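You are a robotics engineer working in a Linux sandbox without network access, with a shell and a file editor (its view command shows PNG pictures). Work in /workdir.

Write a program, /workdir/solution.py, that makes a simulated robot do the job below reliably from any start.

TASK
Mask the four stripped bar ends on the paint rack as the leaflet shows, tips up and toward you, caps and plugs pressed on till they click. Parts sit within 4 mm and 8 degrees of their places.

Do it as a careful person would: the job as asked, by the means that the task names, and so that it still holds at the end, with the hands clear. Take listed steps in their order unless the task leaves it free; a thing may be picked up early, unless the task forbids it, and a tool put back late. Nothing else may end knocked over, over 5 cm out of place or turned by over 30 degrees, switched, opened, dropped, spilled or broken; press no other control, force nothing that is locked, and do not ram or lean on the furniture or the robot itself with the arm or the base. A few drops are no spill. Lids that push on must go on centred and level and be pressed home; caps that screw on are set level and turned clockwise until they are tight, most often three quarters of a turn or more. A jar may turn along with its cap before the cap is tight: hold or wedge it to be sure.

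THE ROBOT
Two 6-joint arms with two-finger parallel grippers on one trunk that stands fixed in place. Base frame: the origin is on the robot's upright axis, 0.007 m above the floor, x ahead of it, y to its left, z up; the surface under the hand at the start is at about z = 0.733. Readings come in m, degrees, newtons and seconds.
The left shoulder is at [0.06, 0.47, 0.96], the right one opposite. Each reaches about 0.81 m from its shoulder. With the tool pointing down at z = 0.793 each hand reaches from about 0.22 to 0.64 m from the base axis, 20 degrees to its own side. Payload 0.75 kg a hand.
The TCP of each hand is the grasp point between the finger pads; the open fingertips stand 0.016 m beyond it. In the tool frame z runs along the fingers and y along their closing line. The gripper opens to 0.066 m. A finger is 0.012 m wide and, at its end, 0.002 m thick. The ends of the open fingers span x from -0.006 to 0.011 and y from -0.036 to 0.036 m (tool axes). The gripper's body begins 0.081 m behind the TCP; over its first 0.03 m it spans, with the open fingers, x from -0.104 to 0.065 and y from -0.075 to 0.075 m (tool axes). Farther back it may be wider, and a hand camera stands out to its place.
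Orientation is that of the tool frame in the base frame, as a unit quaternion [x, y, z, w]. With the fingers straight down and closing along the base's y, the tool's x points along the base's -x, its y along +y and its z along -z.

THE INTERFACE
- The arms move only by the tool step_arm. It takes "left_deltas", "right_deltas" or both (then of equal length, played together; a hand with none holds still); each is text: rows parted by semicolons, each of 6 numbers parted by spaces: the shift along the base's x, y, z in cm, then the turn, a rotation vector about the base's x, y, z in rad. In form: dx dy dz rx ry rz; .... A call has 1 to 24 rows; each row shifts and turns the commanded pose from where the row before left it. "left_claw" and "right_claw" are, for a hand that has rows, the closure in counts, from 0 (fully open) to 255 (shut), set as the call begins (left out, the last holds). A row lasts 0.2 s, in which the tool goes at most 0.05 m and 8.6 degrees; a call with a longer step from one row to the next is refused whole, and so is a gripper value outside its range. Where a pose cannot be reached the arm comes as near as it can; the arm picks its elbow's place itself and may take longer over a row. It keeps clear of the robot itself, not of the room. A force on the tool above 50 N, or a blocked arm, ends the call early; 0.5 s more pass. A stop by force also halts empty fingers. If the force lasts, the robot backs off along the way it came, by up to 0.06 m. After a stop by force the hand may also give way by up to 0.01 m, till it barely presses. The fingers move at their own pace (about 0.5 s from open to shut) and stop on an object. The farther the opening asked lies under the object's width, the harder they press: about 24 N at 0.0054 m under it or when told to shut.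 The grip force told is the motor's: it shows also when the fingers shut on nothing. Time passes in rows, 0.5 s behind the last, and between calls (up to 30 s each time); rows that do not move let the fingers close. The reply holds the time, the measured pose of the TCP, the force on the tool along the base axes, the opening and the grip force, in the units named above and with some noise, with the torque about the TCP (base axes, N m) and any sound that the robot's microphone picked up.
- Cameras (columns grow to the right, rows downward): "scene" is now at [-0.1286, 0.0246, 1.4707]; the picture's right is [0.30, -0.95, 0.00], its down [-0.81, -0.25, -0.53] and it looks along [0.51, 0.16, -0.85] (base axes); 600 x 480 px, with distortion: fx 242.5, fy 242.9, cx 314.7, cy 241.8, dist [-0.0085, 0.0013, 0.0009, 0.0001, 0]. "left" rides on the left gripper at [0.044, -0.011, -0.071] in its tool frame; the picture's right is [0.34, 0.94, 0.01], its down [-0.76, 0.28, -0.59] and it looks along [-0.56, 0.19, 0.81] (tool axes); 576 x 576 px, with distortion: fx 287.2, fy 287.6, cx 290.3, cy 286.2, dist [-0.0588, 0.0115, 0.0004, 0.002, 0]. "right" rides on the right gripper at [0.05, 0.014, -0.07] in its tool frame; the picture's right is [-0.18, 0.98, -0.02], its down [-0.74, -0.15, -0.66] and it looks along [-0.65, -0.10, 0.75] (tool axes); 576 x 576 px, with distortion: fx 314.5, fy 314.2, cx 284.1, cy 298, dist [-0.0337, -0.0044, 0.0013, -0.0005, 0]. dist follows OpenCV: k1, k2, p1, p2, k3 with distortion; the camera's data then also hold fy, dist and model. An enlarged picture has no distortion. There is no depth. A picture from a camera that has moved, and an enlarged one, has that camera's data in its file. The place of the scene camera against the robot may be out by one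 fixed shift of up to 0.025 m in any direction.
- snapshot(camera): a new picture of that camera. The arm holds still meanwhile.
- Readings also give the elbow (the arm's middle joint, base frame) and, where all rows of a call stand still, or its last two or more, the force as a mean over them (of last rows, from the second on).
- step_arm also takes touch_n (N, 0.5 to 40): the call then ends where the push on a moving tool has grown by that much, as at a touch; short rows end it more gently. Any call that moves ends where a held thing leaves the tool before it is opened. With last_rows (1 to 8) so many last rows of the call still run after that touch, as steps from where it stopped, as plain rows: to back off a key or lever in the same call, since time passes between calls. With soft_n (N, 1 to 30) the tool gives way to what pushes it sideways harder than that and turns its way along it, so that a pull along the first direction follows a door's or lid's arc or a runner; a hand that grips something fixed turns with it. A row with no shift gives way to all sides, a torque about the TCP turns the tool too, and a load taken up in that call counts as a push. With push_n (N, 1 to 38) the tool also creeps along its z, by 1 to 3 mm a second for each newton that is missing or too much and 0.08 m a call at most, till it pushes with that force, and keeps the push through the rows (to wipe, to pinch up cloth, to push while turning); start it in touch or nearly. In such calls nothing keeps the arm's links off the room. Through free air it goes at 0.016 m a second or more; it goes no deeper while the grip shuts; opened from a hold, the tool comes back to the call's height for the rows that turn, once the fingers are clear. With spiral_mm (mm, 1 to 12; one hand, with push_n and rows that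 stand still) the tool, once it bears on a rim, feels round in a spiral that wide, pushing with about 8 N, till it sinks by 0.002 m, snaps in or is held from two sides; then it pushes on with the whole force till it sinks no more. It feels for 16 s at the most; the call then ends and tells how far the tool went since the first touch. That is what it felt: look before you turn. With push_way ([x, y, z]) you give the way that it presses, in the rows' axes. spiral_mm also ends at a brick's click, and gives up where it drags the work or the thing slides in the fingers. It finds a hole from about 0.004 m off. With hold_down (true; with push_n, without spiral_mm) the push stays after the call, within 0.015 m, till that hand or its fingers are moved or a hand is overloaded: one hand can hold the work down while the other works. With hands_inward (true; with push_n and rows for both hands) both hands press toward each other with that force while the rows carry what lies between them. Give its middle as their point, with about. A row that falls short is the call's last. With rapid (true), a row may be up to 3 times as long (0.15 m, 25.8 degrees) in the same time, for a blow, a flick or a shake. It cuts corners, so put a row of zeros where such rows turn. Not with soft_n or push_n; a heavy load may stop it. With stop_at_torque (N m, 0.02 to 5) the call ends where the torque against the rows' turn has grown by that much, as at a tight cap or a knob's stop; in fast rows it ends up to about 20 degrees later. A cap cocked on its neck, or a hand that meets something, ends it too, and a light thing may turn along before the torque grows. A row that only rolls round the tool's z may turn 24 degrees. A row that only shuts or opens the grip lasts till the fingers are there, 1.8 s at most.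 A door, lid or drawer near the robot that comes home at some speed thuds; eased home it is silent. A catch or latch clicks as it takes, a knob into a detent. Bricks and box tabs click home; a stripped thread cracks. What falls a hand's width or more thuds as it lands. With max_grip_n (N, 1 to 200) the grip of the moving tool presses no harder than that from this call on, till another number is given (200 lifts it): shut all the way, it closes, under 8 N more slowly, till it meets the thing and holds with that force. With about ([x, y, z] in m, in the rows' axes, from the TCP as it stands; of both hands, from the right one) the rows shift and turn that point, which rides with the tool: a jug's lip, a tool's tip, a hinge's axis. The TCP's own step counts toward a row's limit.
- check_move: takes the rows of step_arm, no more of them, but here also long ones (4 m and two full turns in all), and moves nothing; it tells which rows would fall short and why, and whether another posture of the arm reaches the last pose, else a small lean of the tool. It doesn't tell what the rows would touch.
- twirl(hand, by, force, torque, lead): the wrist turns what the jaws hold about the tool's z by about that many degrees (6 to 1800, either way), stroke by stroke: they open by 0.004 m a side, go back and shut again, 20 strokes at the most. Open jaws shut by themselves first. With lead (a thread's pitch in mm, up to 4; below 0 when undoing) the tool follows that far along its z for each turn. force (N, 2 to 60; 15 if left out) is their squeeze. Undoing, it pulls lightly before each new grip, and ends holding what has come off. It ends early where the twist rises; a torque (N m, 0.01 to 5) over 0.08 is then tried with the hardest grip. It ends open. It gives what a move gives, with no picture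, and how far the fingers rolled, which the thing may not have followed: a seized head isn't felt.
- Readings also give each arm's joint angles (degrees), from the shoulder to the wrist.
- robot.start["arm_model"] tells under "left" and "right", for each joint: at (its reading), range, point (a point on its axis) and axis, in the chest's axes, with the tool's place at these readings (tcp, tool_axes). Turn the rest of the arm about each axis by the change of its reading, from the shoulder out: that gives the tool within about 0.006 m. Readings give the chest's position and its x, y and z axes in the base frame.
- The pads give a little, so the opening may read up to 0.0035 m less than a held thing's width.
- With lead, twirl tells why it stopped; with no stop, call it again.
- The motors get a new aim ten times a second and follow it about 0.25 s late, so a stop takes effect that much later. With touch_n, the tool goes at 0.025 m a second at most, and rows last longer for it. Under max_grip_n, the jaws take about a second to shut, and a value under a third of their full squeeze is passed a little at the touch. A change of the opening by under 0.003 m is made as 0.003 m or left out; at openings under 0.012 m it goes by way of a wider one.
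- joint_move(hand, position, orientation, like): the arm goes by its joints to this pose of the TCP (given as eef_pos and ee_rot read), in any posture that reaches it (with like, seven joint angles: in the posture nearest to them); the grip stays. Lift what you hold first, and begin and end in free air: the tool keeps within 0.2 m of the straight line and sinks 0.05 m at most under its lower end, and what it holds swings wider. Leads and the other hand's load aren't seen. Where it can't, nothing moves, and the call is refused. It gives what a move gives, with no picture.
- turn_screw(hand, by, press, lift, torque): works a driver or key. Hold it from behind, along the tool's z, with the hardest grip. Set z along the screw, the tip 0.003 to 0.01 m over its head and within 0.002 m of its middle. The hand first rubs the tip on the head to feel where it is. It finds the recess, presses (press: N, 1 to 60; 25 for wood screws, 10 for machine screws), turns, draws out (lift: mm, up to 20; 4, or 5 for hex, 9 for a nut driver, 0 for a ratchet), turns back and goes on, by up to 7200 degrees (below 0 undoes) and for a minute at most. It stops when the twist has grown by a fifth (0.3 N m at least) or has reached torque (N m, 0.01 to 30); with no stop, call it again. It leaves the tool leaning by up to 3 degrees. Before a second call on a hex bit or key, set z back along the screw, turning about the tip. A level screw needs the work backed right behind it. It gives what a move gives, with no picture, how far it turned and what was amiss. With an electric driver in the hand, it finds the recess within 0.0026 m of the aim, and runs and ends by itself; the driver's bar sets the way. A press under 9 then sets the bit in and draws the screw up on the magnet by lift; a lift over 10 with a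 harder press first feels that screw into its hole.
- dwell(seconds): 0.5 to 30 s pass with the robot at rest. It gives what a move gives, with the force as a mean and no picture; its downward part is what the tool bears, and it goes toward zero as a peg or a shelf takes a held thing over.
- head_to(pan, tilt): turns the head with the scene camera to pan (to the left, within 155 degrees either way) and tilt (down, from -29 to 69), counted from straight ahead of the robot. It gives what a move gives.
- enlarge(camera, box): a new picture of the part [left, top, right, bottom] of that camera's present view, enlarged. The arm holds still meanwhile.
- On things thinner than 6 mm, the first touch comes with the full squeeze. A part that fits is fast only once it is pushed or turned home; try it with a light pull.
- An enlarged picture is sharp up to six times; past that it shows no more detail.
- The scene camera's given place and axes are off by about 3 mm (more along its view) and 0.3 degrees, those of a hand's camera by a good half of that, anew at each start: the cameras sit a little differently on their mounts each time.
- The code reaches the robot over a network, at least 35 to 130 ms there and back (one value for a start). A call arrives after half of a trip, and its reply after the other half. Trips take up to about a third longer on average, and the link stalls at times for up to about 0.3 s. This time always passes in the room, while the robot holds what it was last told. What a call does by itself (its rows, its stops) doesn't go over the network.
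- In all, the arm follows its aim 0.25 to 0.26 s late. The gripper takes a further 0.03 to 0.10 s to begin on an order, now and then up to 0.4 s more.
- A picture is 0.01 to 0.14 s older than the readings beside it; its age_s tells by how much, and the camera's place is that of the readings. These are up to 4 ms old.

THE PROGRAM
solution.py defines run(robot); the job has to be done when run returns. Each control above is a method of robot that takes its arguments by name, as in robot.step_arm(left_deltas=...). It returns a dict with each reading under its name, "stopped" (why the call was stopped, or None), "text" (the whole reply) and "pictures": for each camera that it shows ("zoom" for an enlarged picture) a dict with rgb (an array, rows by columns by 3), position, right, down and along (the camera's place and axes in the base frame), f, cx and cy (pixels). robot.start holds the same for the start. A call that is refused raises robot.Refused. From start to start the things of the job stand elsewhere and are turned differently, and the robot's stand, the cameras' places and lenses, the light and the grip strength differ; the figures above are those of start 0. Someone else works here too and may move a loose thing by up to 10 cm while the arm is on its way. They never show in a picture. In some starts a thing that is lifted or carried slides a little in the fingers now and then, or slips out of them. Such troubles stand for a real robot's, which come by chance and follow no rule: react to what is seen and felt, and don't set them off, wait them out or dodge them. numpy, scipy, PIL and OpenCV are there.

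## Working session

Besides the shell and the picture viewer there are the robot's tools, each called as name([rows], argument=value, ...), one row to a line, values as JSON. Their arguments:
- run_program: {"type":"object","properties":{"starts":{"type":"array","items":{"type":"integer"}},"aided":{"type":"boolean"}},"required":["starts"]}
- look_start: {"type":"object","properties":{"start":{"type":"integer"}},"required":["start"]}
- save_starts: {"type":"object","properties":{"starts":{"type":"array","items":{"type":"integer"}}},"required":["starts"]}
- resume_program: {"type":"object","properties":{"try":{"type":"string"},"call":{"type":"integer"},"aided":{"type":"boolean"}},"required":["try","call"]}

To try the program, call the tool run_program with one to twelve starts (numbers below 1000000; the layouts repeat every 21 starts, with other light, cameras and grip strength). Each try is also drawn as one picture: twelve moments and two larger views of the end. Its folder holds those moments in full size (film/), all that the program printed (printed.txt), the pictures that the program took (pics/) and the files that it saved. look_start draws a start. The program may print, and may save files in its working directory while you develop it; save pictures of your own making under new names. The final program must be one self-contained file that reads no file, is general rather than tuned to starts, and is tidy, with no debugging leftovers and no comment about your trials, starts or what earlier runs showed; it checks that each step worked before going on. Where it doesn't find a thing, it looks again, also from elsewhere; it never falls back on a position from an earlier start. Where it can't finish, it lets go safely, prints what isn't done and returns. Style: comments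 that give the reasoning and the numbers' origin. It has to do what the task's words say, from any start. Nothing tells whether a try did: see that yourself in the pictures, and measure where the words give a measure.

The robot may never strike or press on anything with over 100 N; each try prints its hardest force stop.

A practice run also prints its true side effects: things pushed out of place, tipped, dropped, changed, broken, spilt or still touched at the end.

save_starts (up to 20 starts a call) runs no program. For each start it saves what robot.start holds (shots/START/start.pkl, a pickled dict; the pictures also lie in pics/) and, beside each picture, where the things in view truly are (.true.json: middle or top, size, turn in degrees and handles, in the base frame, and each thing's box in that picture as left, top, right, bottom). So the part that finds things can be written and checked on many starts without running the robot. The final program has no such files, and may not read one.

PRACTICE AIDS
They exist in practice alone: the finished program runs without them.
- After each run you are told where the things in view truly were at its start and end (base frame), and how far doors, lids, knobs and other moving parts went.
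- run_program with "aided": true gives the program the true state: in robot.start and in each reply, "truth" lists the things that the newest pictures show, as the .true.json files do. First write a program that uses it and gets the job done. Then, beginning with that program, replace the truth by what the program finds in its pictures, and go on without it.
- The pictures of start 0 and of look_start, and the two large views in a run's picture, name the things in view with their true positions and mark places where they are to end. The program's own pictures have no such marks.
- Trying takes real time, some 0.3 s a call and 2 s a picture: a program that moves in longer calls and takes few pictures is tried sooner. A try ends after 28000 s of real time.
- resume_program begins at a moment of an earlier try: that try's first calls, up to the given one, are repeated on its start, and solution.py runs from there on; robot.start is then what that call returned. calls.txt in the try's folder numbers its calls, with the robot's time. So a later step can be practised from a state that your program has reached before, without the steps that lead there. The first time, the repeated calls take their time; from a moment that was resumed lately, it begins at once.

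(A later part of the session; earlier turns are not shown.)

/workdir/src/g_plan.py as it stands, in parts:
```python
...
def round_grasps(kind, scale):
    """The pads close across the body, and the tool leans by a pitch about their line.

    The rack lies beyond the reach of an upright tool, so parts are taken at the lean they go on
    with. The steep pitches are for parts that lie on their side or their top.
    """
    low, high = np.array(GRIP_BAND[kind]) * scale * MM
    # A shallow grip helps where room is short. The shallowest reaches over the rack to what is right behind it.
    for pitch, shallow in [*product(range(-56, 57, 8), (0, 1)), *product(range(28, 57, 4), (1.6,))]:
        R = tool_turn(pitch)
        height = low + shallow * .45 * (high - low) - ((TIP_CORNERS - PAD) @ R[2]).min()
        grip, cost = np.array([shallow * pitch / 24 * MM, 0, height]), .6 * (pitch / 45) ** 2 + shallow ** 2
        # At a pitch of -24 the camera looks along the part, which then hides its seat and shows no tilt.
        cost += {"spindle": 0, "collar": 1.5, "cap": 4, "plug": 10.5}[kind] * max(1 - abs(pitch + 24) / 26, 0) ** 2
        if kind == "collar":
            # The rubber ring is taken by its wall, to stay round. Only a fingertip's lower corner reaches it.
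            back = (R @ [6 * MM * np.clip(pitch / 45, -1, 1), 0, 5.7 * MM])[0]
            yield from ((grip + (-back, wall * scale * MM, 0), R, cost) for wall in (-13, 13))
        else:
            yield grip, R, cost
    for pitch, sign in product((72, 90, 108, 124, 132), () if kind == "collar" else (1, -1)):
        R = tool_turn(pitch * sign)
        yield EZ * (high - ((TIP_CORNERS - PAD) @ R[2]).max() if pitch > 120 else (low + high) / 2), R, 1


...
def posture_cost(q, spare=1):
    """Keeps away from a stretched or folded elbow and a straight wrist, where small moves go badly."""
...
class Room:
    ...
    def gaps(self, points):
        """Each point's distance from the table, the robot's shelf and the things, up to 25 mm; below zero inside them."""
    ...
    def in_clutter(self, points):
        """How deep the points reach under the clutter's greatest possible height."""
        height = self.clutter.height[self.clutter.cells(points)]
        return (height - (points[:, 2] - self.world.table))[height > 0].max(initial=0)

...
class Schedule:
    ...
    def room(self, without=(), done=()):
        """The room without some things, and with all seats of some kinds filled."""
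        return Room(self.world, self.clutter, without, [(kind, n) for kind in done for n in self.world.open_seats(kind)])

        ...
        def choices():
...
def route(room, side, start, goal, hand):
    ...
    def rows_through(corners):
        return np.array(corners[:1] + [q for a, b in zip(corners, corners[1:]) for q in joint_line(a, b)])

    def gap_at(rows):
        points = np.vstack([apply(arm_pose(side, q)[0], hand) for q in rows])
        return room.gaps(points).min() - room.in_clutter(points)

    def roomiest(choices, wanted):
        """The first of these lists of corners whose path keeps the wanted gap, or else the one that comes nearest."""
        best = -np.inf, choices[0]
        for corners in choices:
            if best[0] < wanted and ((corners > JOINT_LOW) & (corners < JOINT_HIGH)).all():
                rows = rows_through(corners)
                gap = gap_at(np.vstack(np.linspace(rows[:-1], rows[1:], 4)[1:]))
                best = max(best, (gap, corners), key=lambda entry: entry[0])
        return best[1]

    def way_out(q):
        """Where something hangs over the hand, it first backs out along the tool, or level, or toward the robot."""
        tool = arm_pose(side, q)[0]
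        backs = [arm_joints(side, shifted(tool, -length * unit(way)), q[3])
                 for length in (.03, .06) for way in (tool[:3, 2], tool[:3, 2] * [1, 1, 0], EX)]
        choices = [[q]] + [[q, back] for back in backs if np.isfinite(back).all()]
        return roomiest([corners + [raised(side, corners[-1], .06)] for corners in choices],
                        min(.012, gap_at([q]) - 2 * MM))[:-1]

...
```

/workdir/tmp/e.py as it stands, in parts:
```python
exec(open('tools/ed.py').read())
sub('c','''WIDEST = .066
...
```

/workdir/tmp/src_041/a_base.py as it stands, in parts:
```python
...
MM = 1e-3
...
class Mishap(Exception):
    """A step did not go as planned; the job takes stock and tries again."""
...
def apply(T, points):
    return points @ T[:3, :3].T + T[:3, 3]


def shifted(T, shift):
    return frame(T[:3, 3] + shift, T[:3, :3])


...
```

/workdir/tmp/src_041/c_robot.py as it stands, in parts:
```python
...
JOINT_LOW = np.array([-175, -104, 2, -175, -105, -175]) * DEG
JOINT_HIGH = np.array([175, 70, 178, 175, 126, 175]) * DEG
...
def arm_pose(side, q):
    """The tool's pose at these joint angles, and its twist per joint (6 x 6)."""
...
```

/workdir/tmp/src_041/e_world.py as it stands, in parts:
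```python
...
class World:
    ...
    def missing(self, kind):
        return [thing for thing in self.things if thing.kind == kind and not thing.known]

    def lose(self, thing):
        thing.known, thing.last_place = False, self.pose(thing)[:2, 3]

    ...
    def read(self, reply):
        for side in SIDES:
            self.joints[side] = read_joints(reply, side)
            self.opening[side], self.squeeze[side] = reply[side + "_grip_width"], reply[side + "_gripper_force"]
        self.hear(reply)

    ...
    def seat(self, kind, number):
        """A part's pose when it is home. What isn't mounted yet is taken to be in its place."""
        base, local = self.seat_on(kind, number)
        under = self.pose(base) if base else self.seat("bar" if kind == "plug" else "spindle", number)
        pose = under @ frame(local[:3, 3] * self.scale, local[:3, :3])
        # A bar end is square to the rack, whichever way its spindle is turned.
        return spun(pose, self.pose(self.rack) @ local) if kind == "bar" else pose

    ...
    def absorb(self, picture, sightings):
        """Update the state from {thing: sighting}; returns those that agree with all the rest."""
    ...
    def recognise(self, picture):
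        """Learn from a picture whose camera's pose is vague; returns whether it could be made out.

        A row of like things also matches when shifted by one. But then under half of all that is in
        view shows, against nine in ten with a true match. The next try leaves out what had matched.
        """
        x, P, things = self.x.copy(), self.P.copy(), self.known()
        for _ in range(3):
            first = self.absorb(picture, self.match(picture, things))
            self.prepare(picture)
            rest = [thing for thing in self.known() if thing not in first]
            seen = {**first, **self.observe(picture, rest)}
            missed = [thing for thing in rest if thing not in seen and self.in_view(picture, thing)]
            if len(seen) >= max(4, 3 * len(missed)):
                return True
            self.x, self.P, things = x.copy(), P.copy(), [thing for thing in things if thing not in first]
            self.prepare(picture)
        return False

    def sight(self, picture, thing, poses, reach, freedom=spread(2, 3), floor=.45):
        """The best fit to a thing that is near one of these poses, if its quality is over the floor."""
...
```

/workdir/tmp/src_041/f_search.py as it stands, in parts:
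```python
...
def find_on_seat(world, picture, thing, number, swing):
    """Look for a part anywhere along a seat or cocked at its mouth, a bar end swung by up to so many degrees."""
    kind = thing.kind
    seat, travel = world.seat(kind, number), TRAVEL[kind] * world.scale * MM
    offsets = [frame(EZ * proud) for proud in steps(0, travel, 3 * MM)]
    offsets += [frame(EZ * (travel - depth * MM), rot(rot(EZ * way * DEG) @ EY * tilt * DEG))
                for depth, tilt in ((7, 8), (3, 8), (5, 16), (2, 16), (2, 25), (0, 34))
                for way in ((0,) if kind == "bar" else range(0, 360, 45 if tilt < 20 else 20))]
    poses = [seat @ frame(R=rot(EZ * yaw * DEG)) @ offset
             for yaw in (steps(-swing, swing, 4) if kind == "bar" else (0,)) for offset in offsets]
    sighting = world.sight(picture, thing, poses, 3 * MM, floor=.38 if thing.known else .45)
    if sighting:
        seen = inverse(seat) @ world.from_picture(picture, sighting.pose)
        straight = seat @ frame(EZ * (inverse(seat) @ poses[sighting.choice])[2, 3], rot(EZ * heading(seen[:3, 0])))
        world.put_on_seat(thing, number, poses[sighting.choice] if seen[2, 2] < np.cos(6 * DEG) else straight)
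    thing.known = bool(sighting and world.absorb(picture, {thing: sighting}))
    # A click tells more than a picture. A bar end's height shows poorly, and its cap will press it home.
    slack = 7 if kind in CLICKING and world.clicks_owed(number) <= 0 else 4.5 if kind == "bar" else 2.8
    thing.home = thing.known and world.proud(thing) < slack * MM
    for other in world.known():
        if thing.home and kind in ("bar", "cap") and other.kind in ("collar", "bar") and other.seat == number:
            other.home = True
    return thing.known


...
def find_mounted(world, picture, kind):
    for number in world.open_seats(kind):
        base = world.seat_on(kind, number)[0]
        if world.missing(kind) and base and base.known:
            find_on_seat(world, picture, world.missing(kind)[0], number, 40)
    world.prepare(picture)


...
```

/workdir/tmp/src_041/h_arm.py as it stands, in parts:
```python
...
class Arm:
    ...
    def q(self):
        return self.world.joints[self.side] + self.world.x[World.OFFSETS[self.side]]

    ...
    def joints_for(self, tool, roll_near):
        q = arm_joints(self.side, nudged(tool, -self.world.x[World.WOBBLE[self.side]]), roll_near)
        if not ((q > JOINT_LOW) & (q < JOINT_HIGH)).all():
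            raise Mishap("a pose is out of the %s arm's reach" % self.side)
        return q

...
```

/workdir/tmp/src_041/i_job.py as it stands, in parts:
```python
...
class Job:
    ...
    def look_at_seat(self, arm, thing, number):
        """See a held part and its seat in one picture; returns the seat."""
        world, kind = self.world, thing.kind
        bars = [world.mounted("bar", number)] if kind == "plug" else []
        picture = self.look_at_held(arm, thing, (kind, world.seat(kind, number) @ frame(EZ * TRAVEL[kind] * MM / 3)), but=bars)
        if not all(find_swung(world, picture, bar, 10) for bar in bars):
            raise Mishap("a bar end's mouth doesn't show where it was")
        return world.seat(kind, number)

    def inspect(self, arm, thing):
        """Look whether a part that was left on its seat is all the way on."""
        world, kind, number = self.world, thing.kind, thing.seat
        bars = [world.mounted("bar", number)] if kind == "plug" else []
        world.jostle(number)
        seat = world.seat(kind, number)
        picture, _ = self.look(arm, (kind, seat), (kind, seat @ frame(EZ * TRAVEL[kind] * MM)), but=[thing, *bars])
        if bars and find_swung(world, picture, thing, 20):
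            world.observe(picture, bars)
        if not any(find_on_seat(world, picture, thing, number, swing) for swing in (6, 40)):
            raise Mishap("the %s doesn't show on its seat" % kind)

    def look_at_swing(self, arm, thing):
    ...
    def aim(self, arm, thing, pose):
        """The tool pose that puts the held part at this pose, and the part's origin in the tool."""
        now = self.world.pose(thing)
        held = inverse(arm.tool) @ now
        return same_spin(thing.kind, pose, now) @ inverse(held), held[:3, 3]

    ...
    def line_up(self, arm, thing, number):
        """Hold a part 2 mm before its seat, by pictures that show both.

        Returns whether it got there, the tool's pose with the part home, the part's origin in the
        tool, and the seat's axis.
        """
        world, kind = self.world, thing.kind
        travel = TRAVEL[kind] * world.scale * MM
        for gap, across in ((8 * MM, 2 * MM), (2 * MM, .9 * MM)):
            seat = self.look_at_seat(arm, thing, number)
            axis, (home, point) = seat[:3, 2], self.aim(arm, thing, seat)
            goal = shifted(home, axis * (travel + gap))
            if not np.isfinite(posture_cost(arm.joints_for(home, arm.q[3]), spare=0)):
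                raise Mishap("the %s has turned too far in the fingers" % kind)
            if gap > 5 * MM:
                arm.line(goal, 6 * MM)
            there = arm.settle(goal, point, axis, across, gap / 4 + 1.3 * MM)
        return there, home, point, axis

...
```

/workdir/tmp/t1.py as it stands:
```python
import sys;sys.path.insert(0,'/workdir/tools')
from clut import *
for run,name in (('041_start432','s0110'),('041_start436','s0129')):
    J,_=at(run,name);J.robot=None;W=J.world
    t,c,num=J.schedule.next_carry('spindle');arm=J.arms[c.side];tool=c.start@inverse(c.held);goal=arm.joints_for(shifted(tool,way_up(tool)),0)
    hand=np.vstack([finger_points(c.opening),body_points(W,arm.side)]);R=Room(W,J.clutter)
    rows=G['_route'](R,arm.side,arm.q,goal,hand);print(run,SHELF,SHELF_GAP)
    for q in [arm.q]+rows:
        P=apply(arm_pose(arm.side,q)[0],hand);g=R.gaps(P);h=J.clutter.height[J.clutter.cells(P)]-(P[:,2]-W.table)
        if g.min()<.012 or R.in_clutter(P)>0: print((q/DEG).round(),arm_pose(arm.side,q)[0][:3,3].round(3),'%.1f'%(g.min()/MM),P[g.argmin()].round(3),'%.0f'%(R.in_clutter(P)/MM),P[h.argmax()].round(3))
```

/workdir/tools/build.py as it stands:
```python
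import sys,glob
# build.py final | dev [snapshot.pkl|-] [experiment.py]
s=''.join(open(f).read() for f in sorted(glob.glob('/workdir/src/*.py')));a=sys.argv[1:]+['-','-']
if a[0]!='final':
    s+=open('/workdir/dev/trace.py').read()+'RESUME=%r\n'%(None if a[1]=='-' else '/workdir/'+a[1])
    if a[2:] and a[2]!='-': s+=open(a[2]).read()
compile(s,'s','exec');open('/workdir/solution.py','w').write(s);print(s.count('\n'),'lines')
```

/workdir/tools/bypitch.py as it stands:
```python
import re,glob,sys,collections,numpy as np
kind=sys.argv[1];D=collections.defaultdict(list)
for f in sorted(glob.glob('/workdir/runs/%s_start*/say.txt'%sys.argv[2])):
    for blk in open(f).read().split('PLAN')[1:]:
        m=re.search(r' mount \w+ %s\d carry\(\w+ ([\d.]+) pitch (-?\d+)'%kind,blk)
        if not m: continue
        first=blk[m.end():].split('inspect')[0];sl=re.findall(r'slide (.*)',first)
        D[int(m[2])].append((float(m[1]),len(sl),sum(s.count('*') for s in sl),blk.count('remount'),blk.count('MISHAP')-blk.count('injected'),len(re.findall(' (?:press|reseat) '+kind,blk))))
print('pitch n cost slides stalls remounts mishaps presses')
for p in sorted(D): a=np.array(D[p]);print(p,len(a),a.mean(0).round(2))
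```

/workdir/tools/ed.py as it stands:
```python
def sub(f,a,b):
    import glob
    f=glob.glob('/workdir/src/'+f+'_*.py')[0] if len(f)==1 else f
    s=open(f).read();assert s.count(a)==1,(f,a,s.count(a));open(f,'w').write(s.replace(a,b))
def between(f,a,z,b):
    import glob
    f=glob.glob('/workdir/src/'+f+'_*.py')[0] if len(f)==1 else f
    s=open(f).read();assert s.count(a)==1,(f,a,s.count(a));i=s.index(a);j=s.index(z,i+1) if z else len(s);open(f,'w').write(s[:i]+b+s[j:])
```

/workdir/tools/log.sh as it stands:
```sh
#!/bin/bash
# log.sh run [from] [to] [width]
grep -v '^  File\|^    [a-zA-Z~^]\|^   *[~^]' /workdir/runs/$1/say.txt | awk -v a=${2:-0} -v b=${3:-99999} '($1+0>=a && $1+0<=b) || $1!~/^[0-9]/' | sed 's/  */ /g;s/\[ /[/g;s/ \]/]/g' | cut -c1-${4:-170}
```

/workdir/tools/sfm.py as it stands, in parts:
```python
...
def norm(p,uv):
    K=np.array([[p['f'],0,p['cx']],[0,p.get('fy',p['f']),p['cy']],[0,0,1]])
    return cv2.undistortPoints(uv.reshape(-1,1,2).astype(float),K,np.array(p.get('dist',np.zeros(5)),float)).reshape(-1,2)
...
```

View /workdir/tmp/v.png

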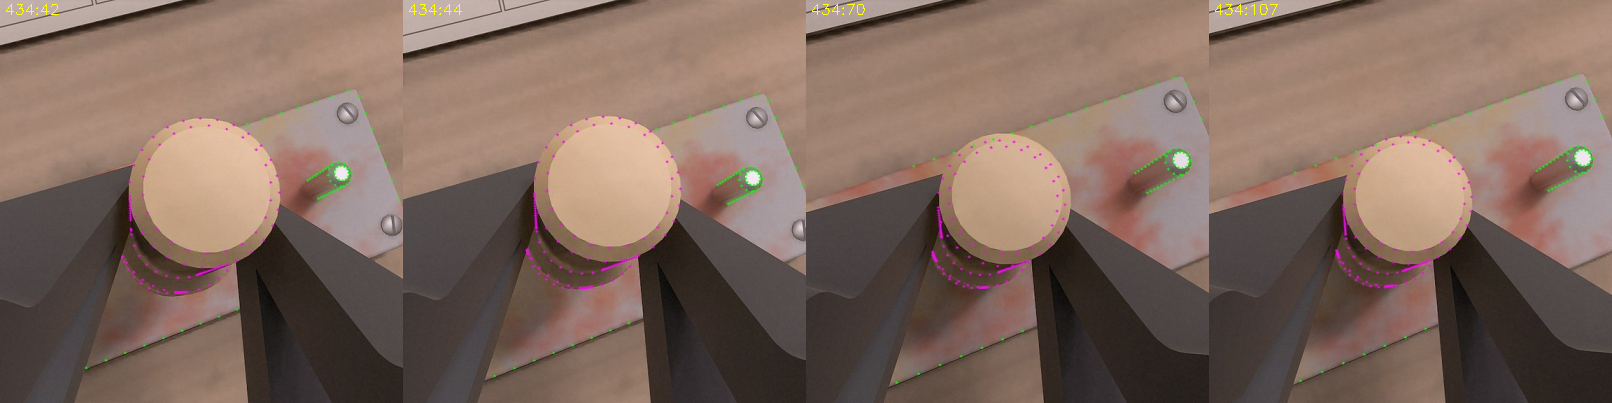

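```bash
cd /workdir && export OMP_NUM_THREADS=1 && for k in spindle collar bar cap plug; do echo $k; timeout 100 python tools/bypitch.py $k '0[24][0-9]'; done; sh tools/log.sh 041_start430 628 716 200 | grep -v ' see \| held \|travel\| line '
```

```text
spindle
pitch n cost slides stalls remounts mishaps presses
-48 12 [2.42 1.   3.92 0.   0.   0.  ]
-40 12 [1.8  1.33 6.92 0.   0.   0.08]
-32 1 [1.8 1.  4.  0.  0.  0. ]
-24 2 [1.5 1.5 8.  0.  0.  0. ]
0 6 [1.03 1.   1.33 0.   0.   0.  ]
8 14 [1.01 1.   4.57 0.   0.   0.  ]
16 25 [1.11 1.   4.2  0.   0.   0.04]
24 42 [1.3  0.98 4.24 0.   0.   0.  ]
32 28 [1.46 0.93 4.5  0.   0.   0.  ]
40 28 [1.75 0.96 4.64 0.   0.04 0.  ]
48 12 [2.19 1.   6.83 0.   0.67 0.  ]
72 29 [2.75 0.97 4.45 0.   0.   0.  ]
90 1 [2.5 1.  0.  0.  0.  0. ]
collar
pitch n cost slides stalls remounts mishaps presses
-40 10 [2.29 0.9  0.3  0.   0.1  0.4 ]
-32 3 [1.67 1.   0.   0.   0.33 0.33]
-24 4 [1.55 1.   0.   0.   0.   1.  ]
-16 3 [1.2  1.   0.33 0.   0.   0.33]
-8 1 [1.4 1.  0.  0.  0.  0. ]
0 6 [1.03 1.   0.83 0.   0.17 0.17]
8 9 [1.   1.   0.22 0.   0.   0.44]
16 23 [1.1  1.22 1.43 0.09 0.13 0.61]
24 33 [1.34 0.97 0.76 0.03 0.03 0.52]
32 23 [1.37 1.04 0.43 0.   0.   0.35]
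40 52 [1.7  1.   0.44 0.   0.   0.52]
48 31 [2.2  1.   0.32 0.   0.26 0.29]
bar
pitch n cost slides stalls remounts mishaps presses
-40 22 [3.73 2.   2.73 0.   0.   0.  ]
-32 41 [2.29 1.9  2.24 0.   0.39 0.05]
-24 11 [1.57 1.82 2.09 0.   0.   0.09]
-16 11 [2.47 2.   2.09 0.   0.73 0.18]
-8 8 [1.31 1.88 2.25 0.   0.   0.25]
0 19 [1.19 1.84 1.63 0.   0.   0.  ]
8 25 [1.23 1.84 2.2  0.   0.   0.08]
16 43 [1.43 1.95 2.26 0.   0.07 0.07]
24 2 [1.45 1.   0.5  0.   0.   0.  ]
32 6 [4.33 1.33 5.17 0.   1.33 0.  ]
40 1 [5. 1. 5. 0. 0. 0.]
cap
pitch n cost slides stalls remounts mishaps presses
-40 6 [1.97 1.   2.33 0.17 0.5  0.5 ]
-32 2 [1.6 1.  2.  1.  1.5 0.5]
-24 1 [3.5 1.  3.  2.  0.  1. ]
-16 1 [1.2 1.  6.  1.  0.  1. ]
-8 1 [1.1 1.  3.  0.  0.  0. ]
0 5 [1.08 0.8  2.4  0.   0.   0.8 ]
8 13 [1.24 1.   0.69 0.   0.   1.  ]
16 18 [1.21 1.   0.78 0.   0.   1.06]
24 39 [1.32 1.03 1.62 0.03 0.   0.95]
32 23 [1.44 1.04 1.74 0.04 0.   1.04]
40 32 [1.82 1.06 1.38 0.   0.   0.97]
48 35 [2.39 1.03 2.11 0.   0.   1.03]
plug
pitch n cost slides stalls remounts mishaps presses
-8 1 [1.3 1.  1.  0.  0.  0. ]
0 2 [1.25 1.   0.   0.   0.5  0.  ]
8 109 [1.21 1.82 0.2  0.   0.06 0.04]
16 26 [1.32 1.77 0.15 0.   0.15 0.12]
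24 17 [1.92 1.76 0.24 0.   0.   0.18]
32 10 [1.66 1.8  0.1  0.   0.   0.  ]
40 2 [2.1 1.5 1.5 0.  0.  0. ]
48 3 [2.73 2.   0.   0.   0.   0.  ]
56 6 [2.93 2.   1.   0.   0.17 0.33]
 628 998.6 sight plug3 q 0.65 #35/69 [1.4 0.1 -0.2] [-0.6 0.2 0.]
 628 998.6 mount left plug3 carry(left 1.2 pitch 8 from [0.545 0.216 0.747] to [0.503 0.06 0.824]) 3
 631 1007.1 sight plug3 q 0.72 #58/69 [0.2 0. -0.3] [-0.1 0.1 0.]
 631 1007.1 sight bar1 q 0.83 #4/10 [-0.3 0.7 1.3] [-0.4 0.7 -0.5]
 632 1009.2 settle 0 [0.1 -0.5 1.6] [-0. -0.1 0.2] q [-57. 38. 83. 54. 46. 87.]
 633 1009.2 sight plug3 q 0.85 #10/69 [-0.6 -0.1 0.6] [0.4 0.2 -0.]
 633 1009.2 sight bar1 q 0.79 #5/10 [0.1 0.2 1.] [-0. 0.2 -0.2]
 635 1011.9 settle 2 [-0.4 -0.4 0.3] [-0.5 0.1 -0.6] q [-57. 39. 83. 54. 44. 87.]
 637 1014.2 slide 9.8/1.2 6.7/1.3
 638 1015.4 slide 0.2/2.4
 640 1017.4 !! None ['heard: pop']
 641 1018.4 !! None ['heard: snap']
 642 1019.6 bear_on -1.4/4.2:-2N -2.2/5.1:9N -3.0/5.1:18N -1.7/4.0:-2N
 643 1020.8 grip 31.4 F [3.4 -7.3 1.8] w 30.8/0.1
 645 1023.0 sight plug3 q 0.88 #7/18 [0.5 -2.3 0.9] [1.4 -0.4 -2.2]
 645 1023.0 sight plug3 q 0.88 #0/73 [0.1 0. -0.] [0. -0.1 -0.5]
 645 1023.0 inspect plug3 proud 0.4 home True owed 1 skew [-1.4]
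 645 1023.0 press cap2
 651 1036.7 settle 2 [-0.4 -1.4 0.6] [-0.1 -0. -0.3] q [-37. 49. 60. 1. 30. -2.]
 654 1040.3 slide 2.9/0.7 1.0/0.7 0.6/1.4
 666 1052.3 !! stopped in row 3 (left hand): the force on the tool passed its limit at 50 N (the readings are from after the stop); the commanded pose is now the measured one ['stopped in row 3 (left 
 666 1052.3 bear_on 0.7/1.7:5N 0.8/0.9:12N 0.7/2.1:11N 0.8/2.6:12N 0.7/3.1:15N 0.5/3.0:18N 0.2/2.7:21N 0.0/2.8:25N 0.2/2.3:28N 0.1/2.4:30N 0.1/2.7:32N 2.3/7.9:-1N
 668 1055.1 sight cap2 q 0.68 #0/72 [-0.1 -0.1 0.] [0.1 -0. -0.1]
 668 1055.1 inspect cap2 proud -0.1 home True owed 1 skew [-3.4]
 668 1055.1 press cap2
 673 1064.0 settle 2 [-0.4 1. 0.5] [-0.2 0. 0.3] q [-37. 50. 60. -1. 31. 1.]
 675 1066.4 slide 1.0/0.7 2.2/1.1
 687 1081.4 !! stopped in row 5 (left hand): the force on the tool passed its limit at 50 N (the readings are from after the stop); the commanded pose is now the measured one ['stopped in row 5 (left 
 687 1081.4 bear_on 0.6/1.3:7N 0.2/1.2:12N 0.4/1.0:12N 0.3/1.6:14N 0.5/2.9:15N 0.3/3.2:18N 0.1/3.1:22N -0.2/3.1:23N -0.3/3.1:26N -0.6/2.9:29N -0.7/3.0:33N 1.0/9.1:0N
 689 1084.5 sight cap2 q 0.69 #5/72 [0. 0. -0.1] [-0.4 0.3 0.]
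 689 1084.5 inspect cap2 proud 0.2 home True owed 1 skew [-3.4]
 689 1084.5 reseat plug3
 692 1095.0 sight plug3 q 0.93 #9/18 [0.2 1.1 -0.] [0.1 0. 0.7]
 694 1098.7 settle 0 [-0. -0.3 0.4] [-0.1 -0.3 0.4] q [-55. 40. 84. 56. 41. 88.]
 695 1099.9 grip 13.4 F [-9.5 10.6 1.8] w 20.0/26.9
 696 1101.5 slide 
 698 1103.4 !! None ['heard: pop']
 701 1106.4 !! None ['heard: snap']
 702 1107.6 bear_on -1.5/1.6:3N -2.3/2.5:5N -2.9/2.6:16N -4.0/3.5:21N -5.3/4.4:24N -3.7/3.2:5N
 703 1108.8 grip 31.4 F [-0.5 0.1 -0.4] w 32.0/0.0
 705 1110.7 sight plug3 q 0.88 #8/18 [1.6 -1.6 -2.2] [0.5 2. -0.7]
 705 1110.7 sight plug3 q 0.88 #2/73 [-0.1 -0.1 -0.4] [-0.2 0.7 -0.2]
 705 1110.7 inspect plug3 proud 0.6 home True owed 1 skew [-3.9]
 705 1110.7 press cap2
 709 1121.7 settle 0 [-0.4 -0.5 0.9] [0.1 0.2 0.] q [-37. 49. 61. 0. 30. 1.]
 712 1125.3 slide 3.1/1.2 1.5/1.7 1.6/1.6
```

```bash
cd /workdir && export OMP_NUM_THREADS=1 && cat > tmp/e1.py <<'EOF'
exec(open('tools/ed.py').read())
between('g','    def gap_at(rows):','    def way_out(q):','''    def gap_at(rows):
        return room.gaps(np.vstack([apply(arm_pose(side, q)[0], hand) for q in rows])).min()

    def roomiest(choices, wanted):
        """The first of these lists of corners whose path keeps the wanted gap and stays over the clutter, or else the best.

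        The clutter's height is only a bound, far too high over large flat things, so it counts for less.
        """
        best = -np.inf, choices[0]
        for corners in choices:
            if best[0] < wanted and ((corners > JOINT_LOW) & (corners < JOINT_HIGH)).all():
                rows = rows_through(corners)
                rows = np.vstack(np.linspace(rows[:-1], rows[1:], 4)[1:])
                depth = np.mean([room.in_clutter(apply(arm_pose(side, q)[0], hand)) for q in rows])
                best = max(best, (min(gap_at(rows), wanted) - .2 * depth, corners), key=lambda entry: entry[0])
        return best[1]

''')
sub('g','{"spindle": 0, "collar": 1.5, "cap": 4, "plug": 10.5}[kind] * max','(1.5 if kind == "collar" else 10) * max')
sub('i','''        """See a held part and its seat in one picture; returns the seat."""''','''        """See a held part and its seat in one picture; returns the seat, and what `aim` does for it."""''')
sub('i','''        return world.seat(kind, number)

    def inspect''','''        seat = world.seat(kind, number)
        home, point = self.aim(arm, thing, seat)
        if not np.isfinite(posture_cost(arm.joints_for(home, arm.q[3]), spare=0)):
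            raise Mishap("the %s has turned too far in the fingers" % kind)
        return seat, home, point

    def inspect''')
between('i','''            seat = self.look_at_seat(arm, thing, number)
            axis, (home''','''            if gap > 5 * MM:''','''            seat, home, point = self.look_at_seat(arm, thing, number)
            axis = seat[:3, 2]
            goal = shifted(home, axis * (travel + gap))
''')
sub('i','''        seat = self.look_at_seat(arm, thing, number)
        place =''','''        seat, home, point = self.look_at_seat(arm, thing, number)
        place =''')
sub('i','''            return False
        home, point = self.aim(arm, thing, seat)
        if kind == "bar":''','''            return False
        if kind == "bar":''')
sub('f','''    sighting = world.sight(picture, thing, poses, 3 * MM, floor=.38 if thing.known else .45)
''','''    # A bare spindle's top can pass for a cap, so a part that was last seen elsewhere has to fit well.
    floor = .38 if thing.known else .45 if np.linalg.norm(thing.last_place - seat[:2, 3]) < .07 else .6
    sighting = world.sight(picture, thing, poses, 3 * MM, floor=floor)
''')
sub('f','''            find_on_seat(world, picture, world.missing(kind)[0], number, 40)''','''            place = world.seat(kind, number)[:2, 3]
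            nearest = min(world.missing(kind), key=lambda thing: np.linalg.norm(thing.last_place - place))
            find_on_seat(world, picture, nearest, number, 40)''')
EOF
python tmp/e1.py; grep -n "look_at_seat" src/*.py dev/trace.py dev/faults.py tmp/x*.py tools/*.py; timeout 200 python -u tmp/t1.py; sed -n 1,135p src/e_world.py
```

```text
src/i_job.py:141:    def look_at_seat(self, arm, thing, number):
src/i_job.py:321:            seat, home, point = self.look_at_seat(arm, thing, number)
src/i_job.py:379:        seat, home, point = self.look_at_seat(arm, thing, number)
tmp/xslide.py:5:    seat=J.look_at_seat(arm,t,number);axis=seat[:3,2]
tmp/xslide.py:8:    seat=J.look_at_seat(arm,t,number);print('proud in hand',(inverse(seat)@W.pose(t))[:3,3].round(4),twist_between(seat,W.pose(t))[3:].round(3))
041_start432 [0.12 0.83] 0.048
[ 26.  47.  55.   5.  72. -44.] [ 0.571 -0.201  0.863] 11.2 [ 0.553 -0.202  0.846] 90 [ 0.641 -0.231  0.94 ]
[ 26.  45.  58.   5.  70. -43.] [ 0.564 -0.2    0.863] 11.3 [ 0.576 -0.214  0.847] 0 [ 0.546 -0.202  0.846]
[ 27.  44.  61.   5.  69. -43.] [ 0.556 -0.2    0.863] 10.8 [ 0.569 -0.214  0.847] 0 [ 0.539 -0.201  0.846]
[ 27.  42.  64.   5.  67. -43.] [ 0.549 -0.2    0.863] 10.8 [ 0.561 -0.214  0.847] 0 [ 0.531 -0.202  0.846]
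041_start436 [0.12 0.83] 0.048
[ 25.   8.  96. -18.  98.  56.] [ 0.375 -0.39   1.004] 25.0 [ 0.419 -0.363  1.043] 19 [ 0.384 -0.335  1.015]
[ 27.  11.  93. -20. 100.  63.] [ 0.383 -0.379  0.994] 25.0 [ 0.427 -0.351  1.033] 40 [ 0.388 -0.335  0.994]
[ 30.  15.  91. -22. 101.  69.] [ 0.389 -0.366  0.985] 25.0 [ 0.433 -0.338  1.022] 60 [ 0.392 -0.335  0.974]
[ 32.  19.  89. -24. 102.  76.] [ 0.395 -0.353  0.974] 25.0 [ 0.438 -0.323  1.012] 75 [ 0.398 -0.329  0.959]
[ 35.  23.  87. -26. 103.  82.] [ 0.399 -0.339  0.963] 25.0 [ 0.442 -0.308  1.001] 95 [ 0.399 -0.336  0.939]
[ 37.  27.  85. -29. 104.  89.] [ 0.402 -0.325  0.952] 25.0 [ 0.444 -0.293  0.989] 96 [ 0.404 -0.323  0.928]
[ 40.  30.  82. -31. 105.  95.] [ 0.405 -0.31   0.94 ] 25.0 [ 0.445 -0.276  0.978] 102 [ 0.385 -0.322  0.932]
[ 42.  34.  80. -33. 106. 102.] [ 0.406 -0.295  0.927] 25.0 [ 0.443 -0.259  0.966] 107 [ 0.393 -0.314  0.927]
# ---------------------------------------------------------------- what is known

class Thing:
    def __init__(self, kind, slot):
        self.kind, self.shape, self.slot = kind, SHAPES[kind], slot
        self.turn = np.eye(3)  # the orientation that its slot's small turn is counted from
        self.hand = None       # the side that holds it; its slot is then in that tool's frame
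        self.seat = None       # the number of the pin that it is mounted over
        self.home = False      # seen to be all the way on
        self.known = False
        self.last_place = np.zeros(2)  # where it was when it went missing


class World:
    """One Kalman filter over the arms' and cameras' errors and the poses of all things.

    The true tool lies degrees away from its reading, but nearly all of that is a fixed offset of
    each joint, which pictures of known things reveal. The rest, the "wobble", is remembered only
    as long as the hand stays near the same place.
    """
    OFFSETS = {"left": slice(0, 6), "right": slice(6, 12)}
    WOBBLE = {"left": slice(12, 18), "right": slice(18, 24)}
    MOUNT = {"left": slice(24, 30), "right": slice(30, 36), "scene": slice(36, 42)}
    TABLE, SCALE = 42, 43
    WOBBLE_SPREAD = spread(.5, .12)

    def __init__(self, start):
        kinds = ["rack", "holder"] + 4 * list(ORDER)
        self.things = [Thing(kind, slice(44 + 6 * i, 50 + 6 * i)) for i, kind in enumerate(kinds)]
        self.rack, self.holder = self.things[:2]
        self.joints, self.opening, self.squeeze, self.last_look = {}, {}, {}, {}
        self.at_pin, self.snaps, self.pops = None, Counter(), Counter()  # sounds, by the pin being worked at
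        self.read(start)
        self.mounts = {side: inverse(arm_pose(side, self.joints[side])[0]) @ told_pose(start["pictures"][side])
                       for side in SIDES}  # each hand camera's pose in its tool's frame, as told
        self.x = np.zeros(44 + 6 * len(kinds))
        self.x[[self.TABLE, self.SCALE]] = .74, 1.01
        self.P = np.zeros((len(self.x),) * 2)
        # The spreads are a little wider than the errors that the robot's description names.
        for side in SIDES:
            self.loosen(self.OFFSETS[side], np.diag(np.array([.8, .5, .5, 2.5, 1.5, 2]) * DEG) ** 2)
            self.loosen(self.WOBBLE[side], self.WOBBLE_SPREAD)
            self.loosen(self.MOUNT[side], spread(1.6, .2))
        self.loosen(self.MOUNT["scene"], spread(14, 1.2))
        self.P[self.TABLE, self.TABLE], self.P[self.SCALE, self.SCALE] = .012 ** 2, .06 ** 2

    @property
    def table(self):
        return self.x[self.TABLE]

    @property
    def scale(self):
        return self.x[self.SCALE]

    def known(self, kind=None):
        return [thing for thing in self.things if thing.known and kind in (None, thing.kind)]

    def missing(self, kind):
        return [thing for thing in self.things if thing.kind == kind and not thing.known]

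    def lose(self, thing):
        thing.known, thing.last_place = False, self.pose(thing)[:2, 3]

    def held(self, side):
        return next((thing for thing in self.known() if thing.hand == side), None)

    def read(self, reply):
        for side in SIDES:
            self.joints[side] = read_joints(reply, side)
            self.opening[side], self.squeeze[side] = reply[side + "_grip_width"], reply[side + "_gripper_force"]
        self.hear(reply)

    def hear(self, reply):
        """A cap or plug snaps as it takes, and pops if it comes loose again."""
        heard = str(reply.get("heard"))
        self.snaps[self.at_pin] += heard.count("snap") + heard.count("click")
        self.pops[self.at_pin] += heard.count("pop")

    def clicks_owed(self, number):
        """How many of the cap and plug over this pin are not known to be fast."""
        return sum(bool(self.mounted(kind, number)) for kind in CLICKING) - self.snaps[number] + self.pops[number]

    def loosen(self, slot, covariance):
        self.P[slot, slot] += covariance

    # Each of the next four returns a pose and its twist per entry of the state.

    def tool(self, side):
        T, per_joint = arm_pose(side, self.joints[side] + self.x[self.OFFSETS[side]])
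        J = np.zeros((6, len(self.x)))
        J[:, self.OFFSETS[side]], J[:, self.WOBBLE[side]] = per_joint, np.eye(6)
        return nudged(T, self.x[self.WOBBLE[side]]), J

    def _carried(self, side, local, slot):
        tool, J = self.tool(side) if side else (np.eye(4), np.zeros((6, len(self.x))))
        T = tool @ nudged(local, self.x[slot])
        J = lever(T[:3, 3] - tool[:3, 3]) @ J
        J[:, slot] = both(tool)
        return T, J

    def camera(self, picture):
        name = picture.camera
        if name == "scene":
            return self._carried(None, picture.told, self.MOUNT[name])
        return self._carried(name, self.mounts[name], self.MOUNT[name])

    def locate(self, thing):
        return self._carried(thing.hand, frame(R=thing.turn), thing.slot)

    def pose(self, thing):
        return self.locate(thing)[0]

    def skin(self, shape, pose):
        return apply(pose, shape.skin * self.scale)

    def _relative(self, viewer, thing):
        (A, JA), (B, JB) = viewer, self.locate(thing)
        return inverse(A) @ B, both(A.T) @ (JB - lever(B[:3, 3] - A[:3, 3]) @ JA)

    def expected(self, picture, thing):
        """The thing's pose as the picture should show it, and its twist per entry of the state."""
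        T, J = self._relative(self.camera(picture), thing)
        T[:3, 3] /= self.scale
        J[:3, self.SCALE] -= T[:3, 3]
        J[:3] /= self.scale
        return T, J

    def to_picture(self, picture, pose):
        T = inverse(self.camera(picture)[0]) @ pose
        return frame(T[:3, 3] / self.scale, T[:3, :3])

    def from_picture(self, picture, pose):
        return self.camera(picture)[0] @ frame(pose[:3, 3] * self.scale, pose[:3, :3])

    def mounted(self, kind, number):
```

```bash
cd /workdir && export OMP_NUM_THREADS=1 && cat > tmp/e1.py <<'EOF'
exec(open('tools/ed.py').read())
sub('f','''    thing.known = bool(sighting and world.absorb(picture, {thing: sighting}))
    # A click''','''    if thing.known and not (sighting and world.absorb(picture, {thing: sighting})):
        world.lose(thing)
    # A click''')
EOF
python tmp/e1.py; sed -n 135,235p src/e_world.py; timeout 500 python -u tools/mock.py 3 2>&1 | tail -8 | cut -c1-200
```

```text
    def mounted(self, kind, number):
        return next((thing for thing in self.known(kind) if thing.seat == number), None)

    def is_covered(self, thing):
        """Whether another part is mounted on top of this one."""
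        return (thing.seat is not None and thing.kind not in CLICKING
                and any(self.mounted(kind, thing.seat) for kind in ORDER[ORDER.index(thing.kind) + 1:]))

    def loose(self, kind):
        return [thing for thing in self.known(kind) if thing.seat is None]

    def open_seats(self, kind):
        return [number for number in range(4) if not self.mounted(kind, number)]

    def seat_on(self, kind, number):
        """What a part is mounted on, and its pose in that thing's frame (unscaled)."""
        if kind == "spindle":
            return self.rack, frame((pin_foot(number) + (PIN_HEIGHT - TRAVEL[kind]) * EZ) * MM)
        if kind == "plug":
            home = on_bend(BEND) + (TIP_LENGTH - STEM) * TIP_AXIS
            return self.mounted("bar", number), frame(home * MM, rot(EY * (np.pi / 2 - BEND)))
        return self.mounted("spindle", number), frame(EZ * (SPINDLE_HEIGHT - TRAVEL[kind]) * MM, rot(EZ * np.pi))

    def seat(self, kind, number):
        """A part's pose when it is home. What isn't mounted yet is taken to be in its place."""
        base, local = self.seat_on(kind, number)
        under = self.pose(base) if base else self.seat("bar" if kind == "plug" else "spindle", number)
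        pose = under @ frame(local[:3, 3] * self.scale, local[:3, :3])
        # A bar end is square to the rack, whichever way its spindle is turned.
        return spun(pose, self.pose(self.rack) @ local) if kind == "bar" else pose

    def proud(self, thing):
        """How far a mounted part is short of home."""
        return (inverse(self.seat(thing.kind, thing.seat)) @ self.pose(thing))[2, 3]

    def is_cocked(self, thing, degrees):
        return angle_between(self.pose(thing)[:3, 2], self.seat(thing.kind, thing.seat)[:3, 2]) > degrees * DEG

    def skew(self, bar):
        """The angle by which a mounted bar end is off square. Once it is plugged, the plug's place tells it best."""
        plug, back = self.mounted("plug", bar.seat), inverse(self.seat("bar", bar.seat))
        return heading((back @ self.pose(plug))[:3, 3] if plug and plug.home else (back @ self.pose(bar))[:3, 0])

    def _put(self, thing, pose, J, noise, hand=None):
        """Forget where the thing was. J tells what its new pose depends on."""
        linked = J @ self.P
        self.P[thing.slot], self.P[:, thing.slot] = linked, linked.T
        self.P[thing.slot, thing.slot] = linked @ J.T + noise
        self.x[thing.slot] = np.r_[pose[:3, 3], 0, 0, 0]
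        thing.turn, thing.hand, thing.seat, thing.home, thing.known = pose[:3, :3].copy(), hand, None, False, True

    def put_on_table(self, thing, pose, doubt=30.0, lies_flat=True):
        J = np.zeros((6, len(self.x)))
        J[2, self.TABLE] = 1
        lift, tilt = (.2, .3) if lies_flat else (3, 6)
        self._put(thing, pose, J, spread([doubt, doubt, lift], [tilt, tilt, 3]))

    def put_on(self, thing, base, local, noise):
        """The thing sits on another, at `local` (unscaled) in that one's frame."""
        T, J = self.locate(base)
        arm = T[:3, :3] @ local[:3, 3]
        J = lever(arm * self.scale) @ J
        J[:3, self.SCALE] += arm
        self._put(thing, frame(T[:3, 3] + arm * self.scale, (T @ local)[:3, :3]), J, noise)

    def put_in_hand(self, thing, side, held, noise):
        """The pads centre and square the thing; along them it stays where it was seen."""
        J = self._relative(self.tool(side), thing)[1]
        self._put(thing, held, J * np.array([1, 0, 1, 0, 1, 0])[:, None], noise, side)

    def put_on_seat(self, thing, number, pose):
        """The part is on its seat, at about this pose. All these fits have some play."""
        base = self.seat_on(thing.kind, number)[0]
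        local = inverse(self.pose(base)) @ pose
        cocked = angle_between(pose[:3, 2], self.seat(thing.kind, number)[:3, 2]) > 5 * DEG
        noise = spread(2, 5) if cocked else spread([.4, .4, 2], [1.5, 1.5, 3])
        self.put_on(thing, base, frame(local[:3, 3] / self.scale, local[:3, :3]), both(pose) @ noise @ both(pose).T)
        thing.seat = number

    def swing(self, number, angle):
        """What is mounted over a pin was turned about it."""
        pivot = self.seat("bar", number)
        for thing in self.known():
            if thing.seat == number:
                pose = pivot @ frame(R=rot(EZ * angle)) @ inverse(pivot) @ self.pose(thing)
                self.x[thing.slot], thing.turn = np.r_[pose[:3, 3], 0, 0, 0], pose[:3, :3]

    def jostle(self, number):
        """What is mounted over a pin was touched: it may have rocked in its play and swung round."""
        pivot = self.seat("bar", number)[:3, 3]
        J = np.zeros((len(self.x), 6))
        for thing in self.known():
            if thing.seat == number:
                J[thing.slot] = lever(self.pose(thing)[:3, 3] - pivot)
                self.loosen(thing.slot, spread(.3, .7))
        self.P += J @ spread(.3, [.8, .8, 3]) @ J.T

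    def prepare(self, picture):
        """Let the wobble fade by the way gone since the last picture, and note what hides what."""
        side, picture.covers = picture.camera, []
        if side != "scene":
All four bar ends are masked.
mock 3 calls 586 97s mounted 20 snapped 8 skew [-0.4, -0.0, 0.1, 0.8] hits [('cap3', 371), ('cap0', 400), ('holder3', 494), ('holder3', 516), ('holder3', 538), ('holder3', 561)]
```

```bash
cd /workdir && python tools/build.py dev && rm -rf tmp/src_042 && cp -r src tmp/src_042
```

```text
2890 lines
```

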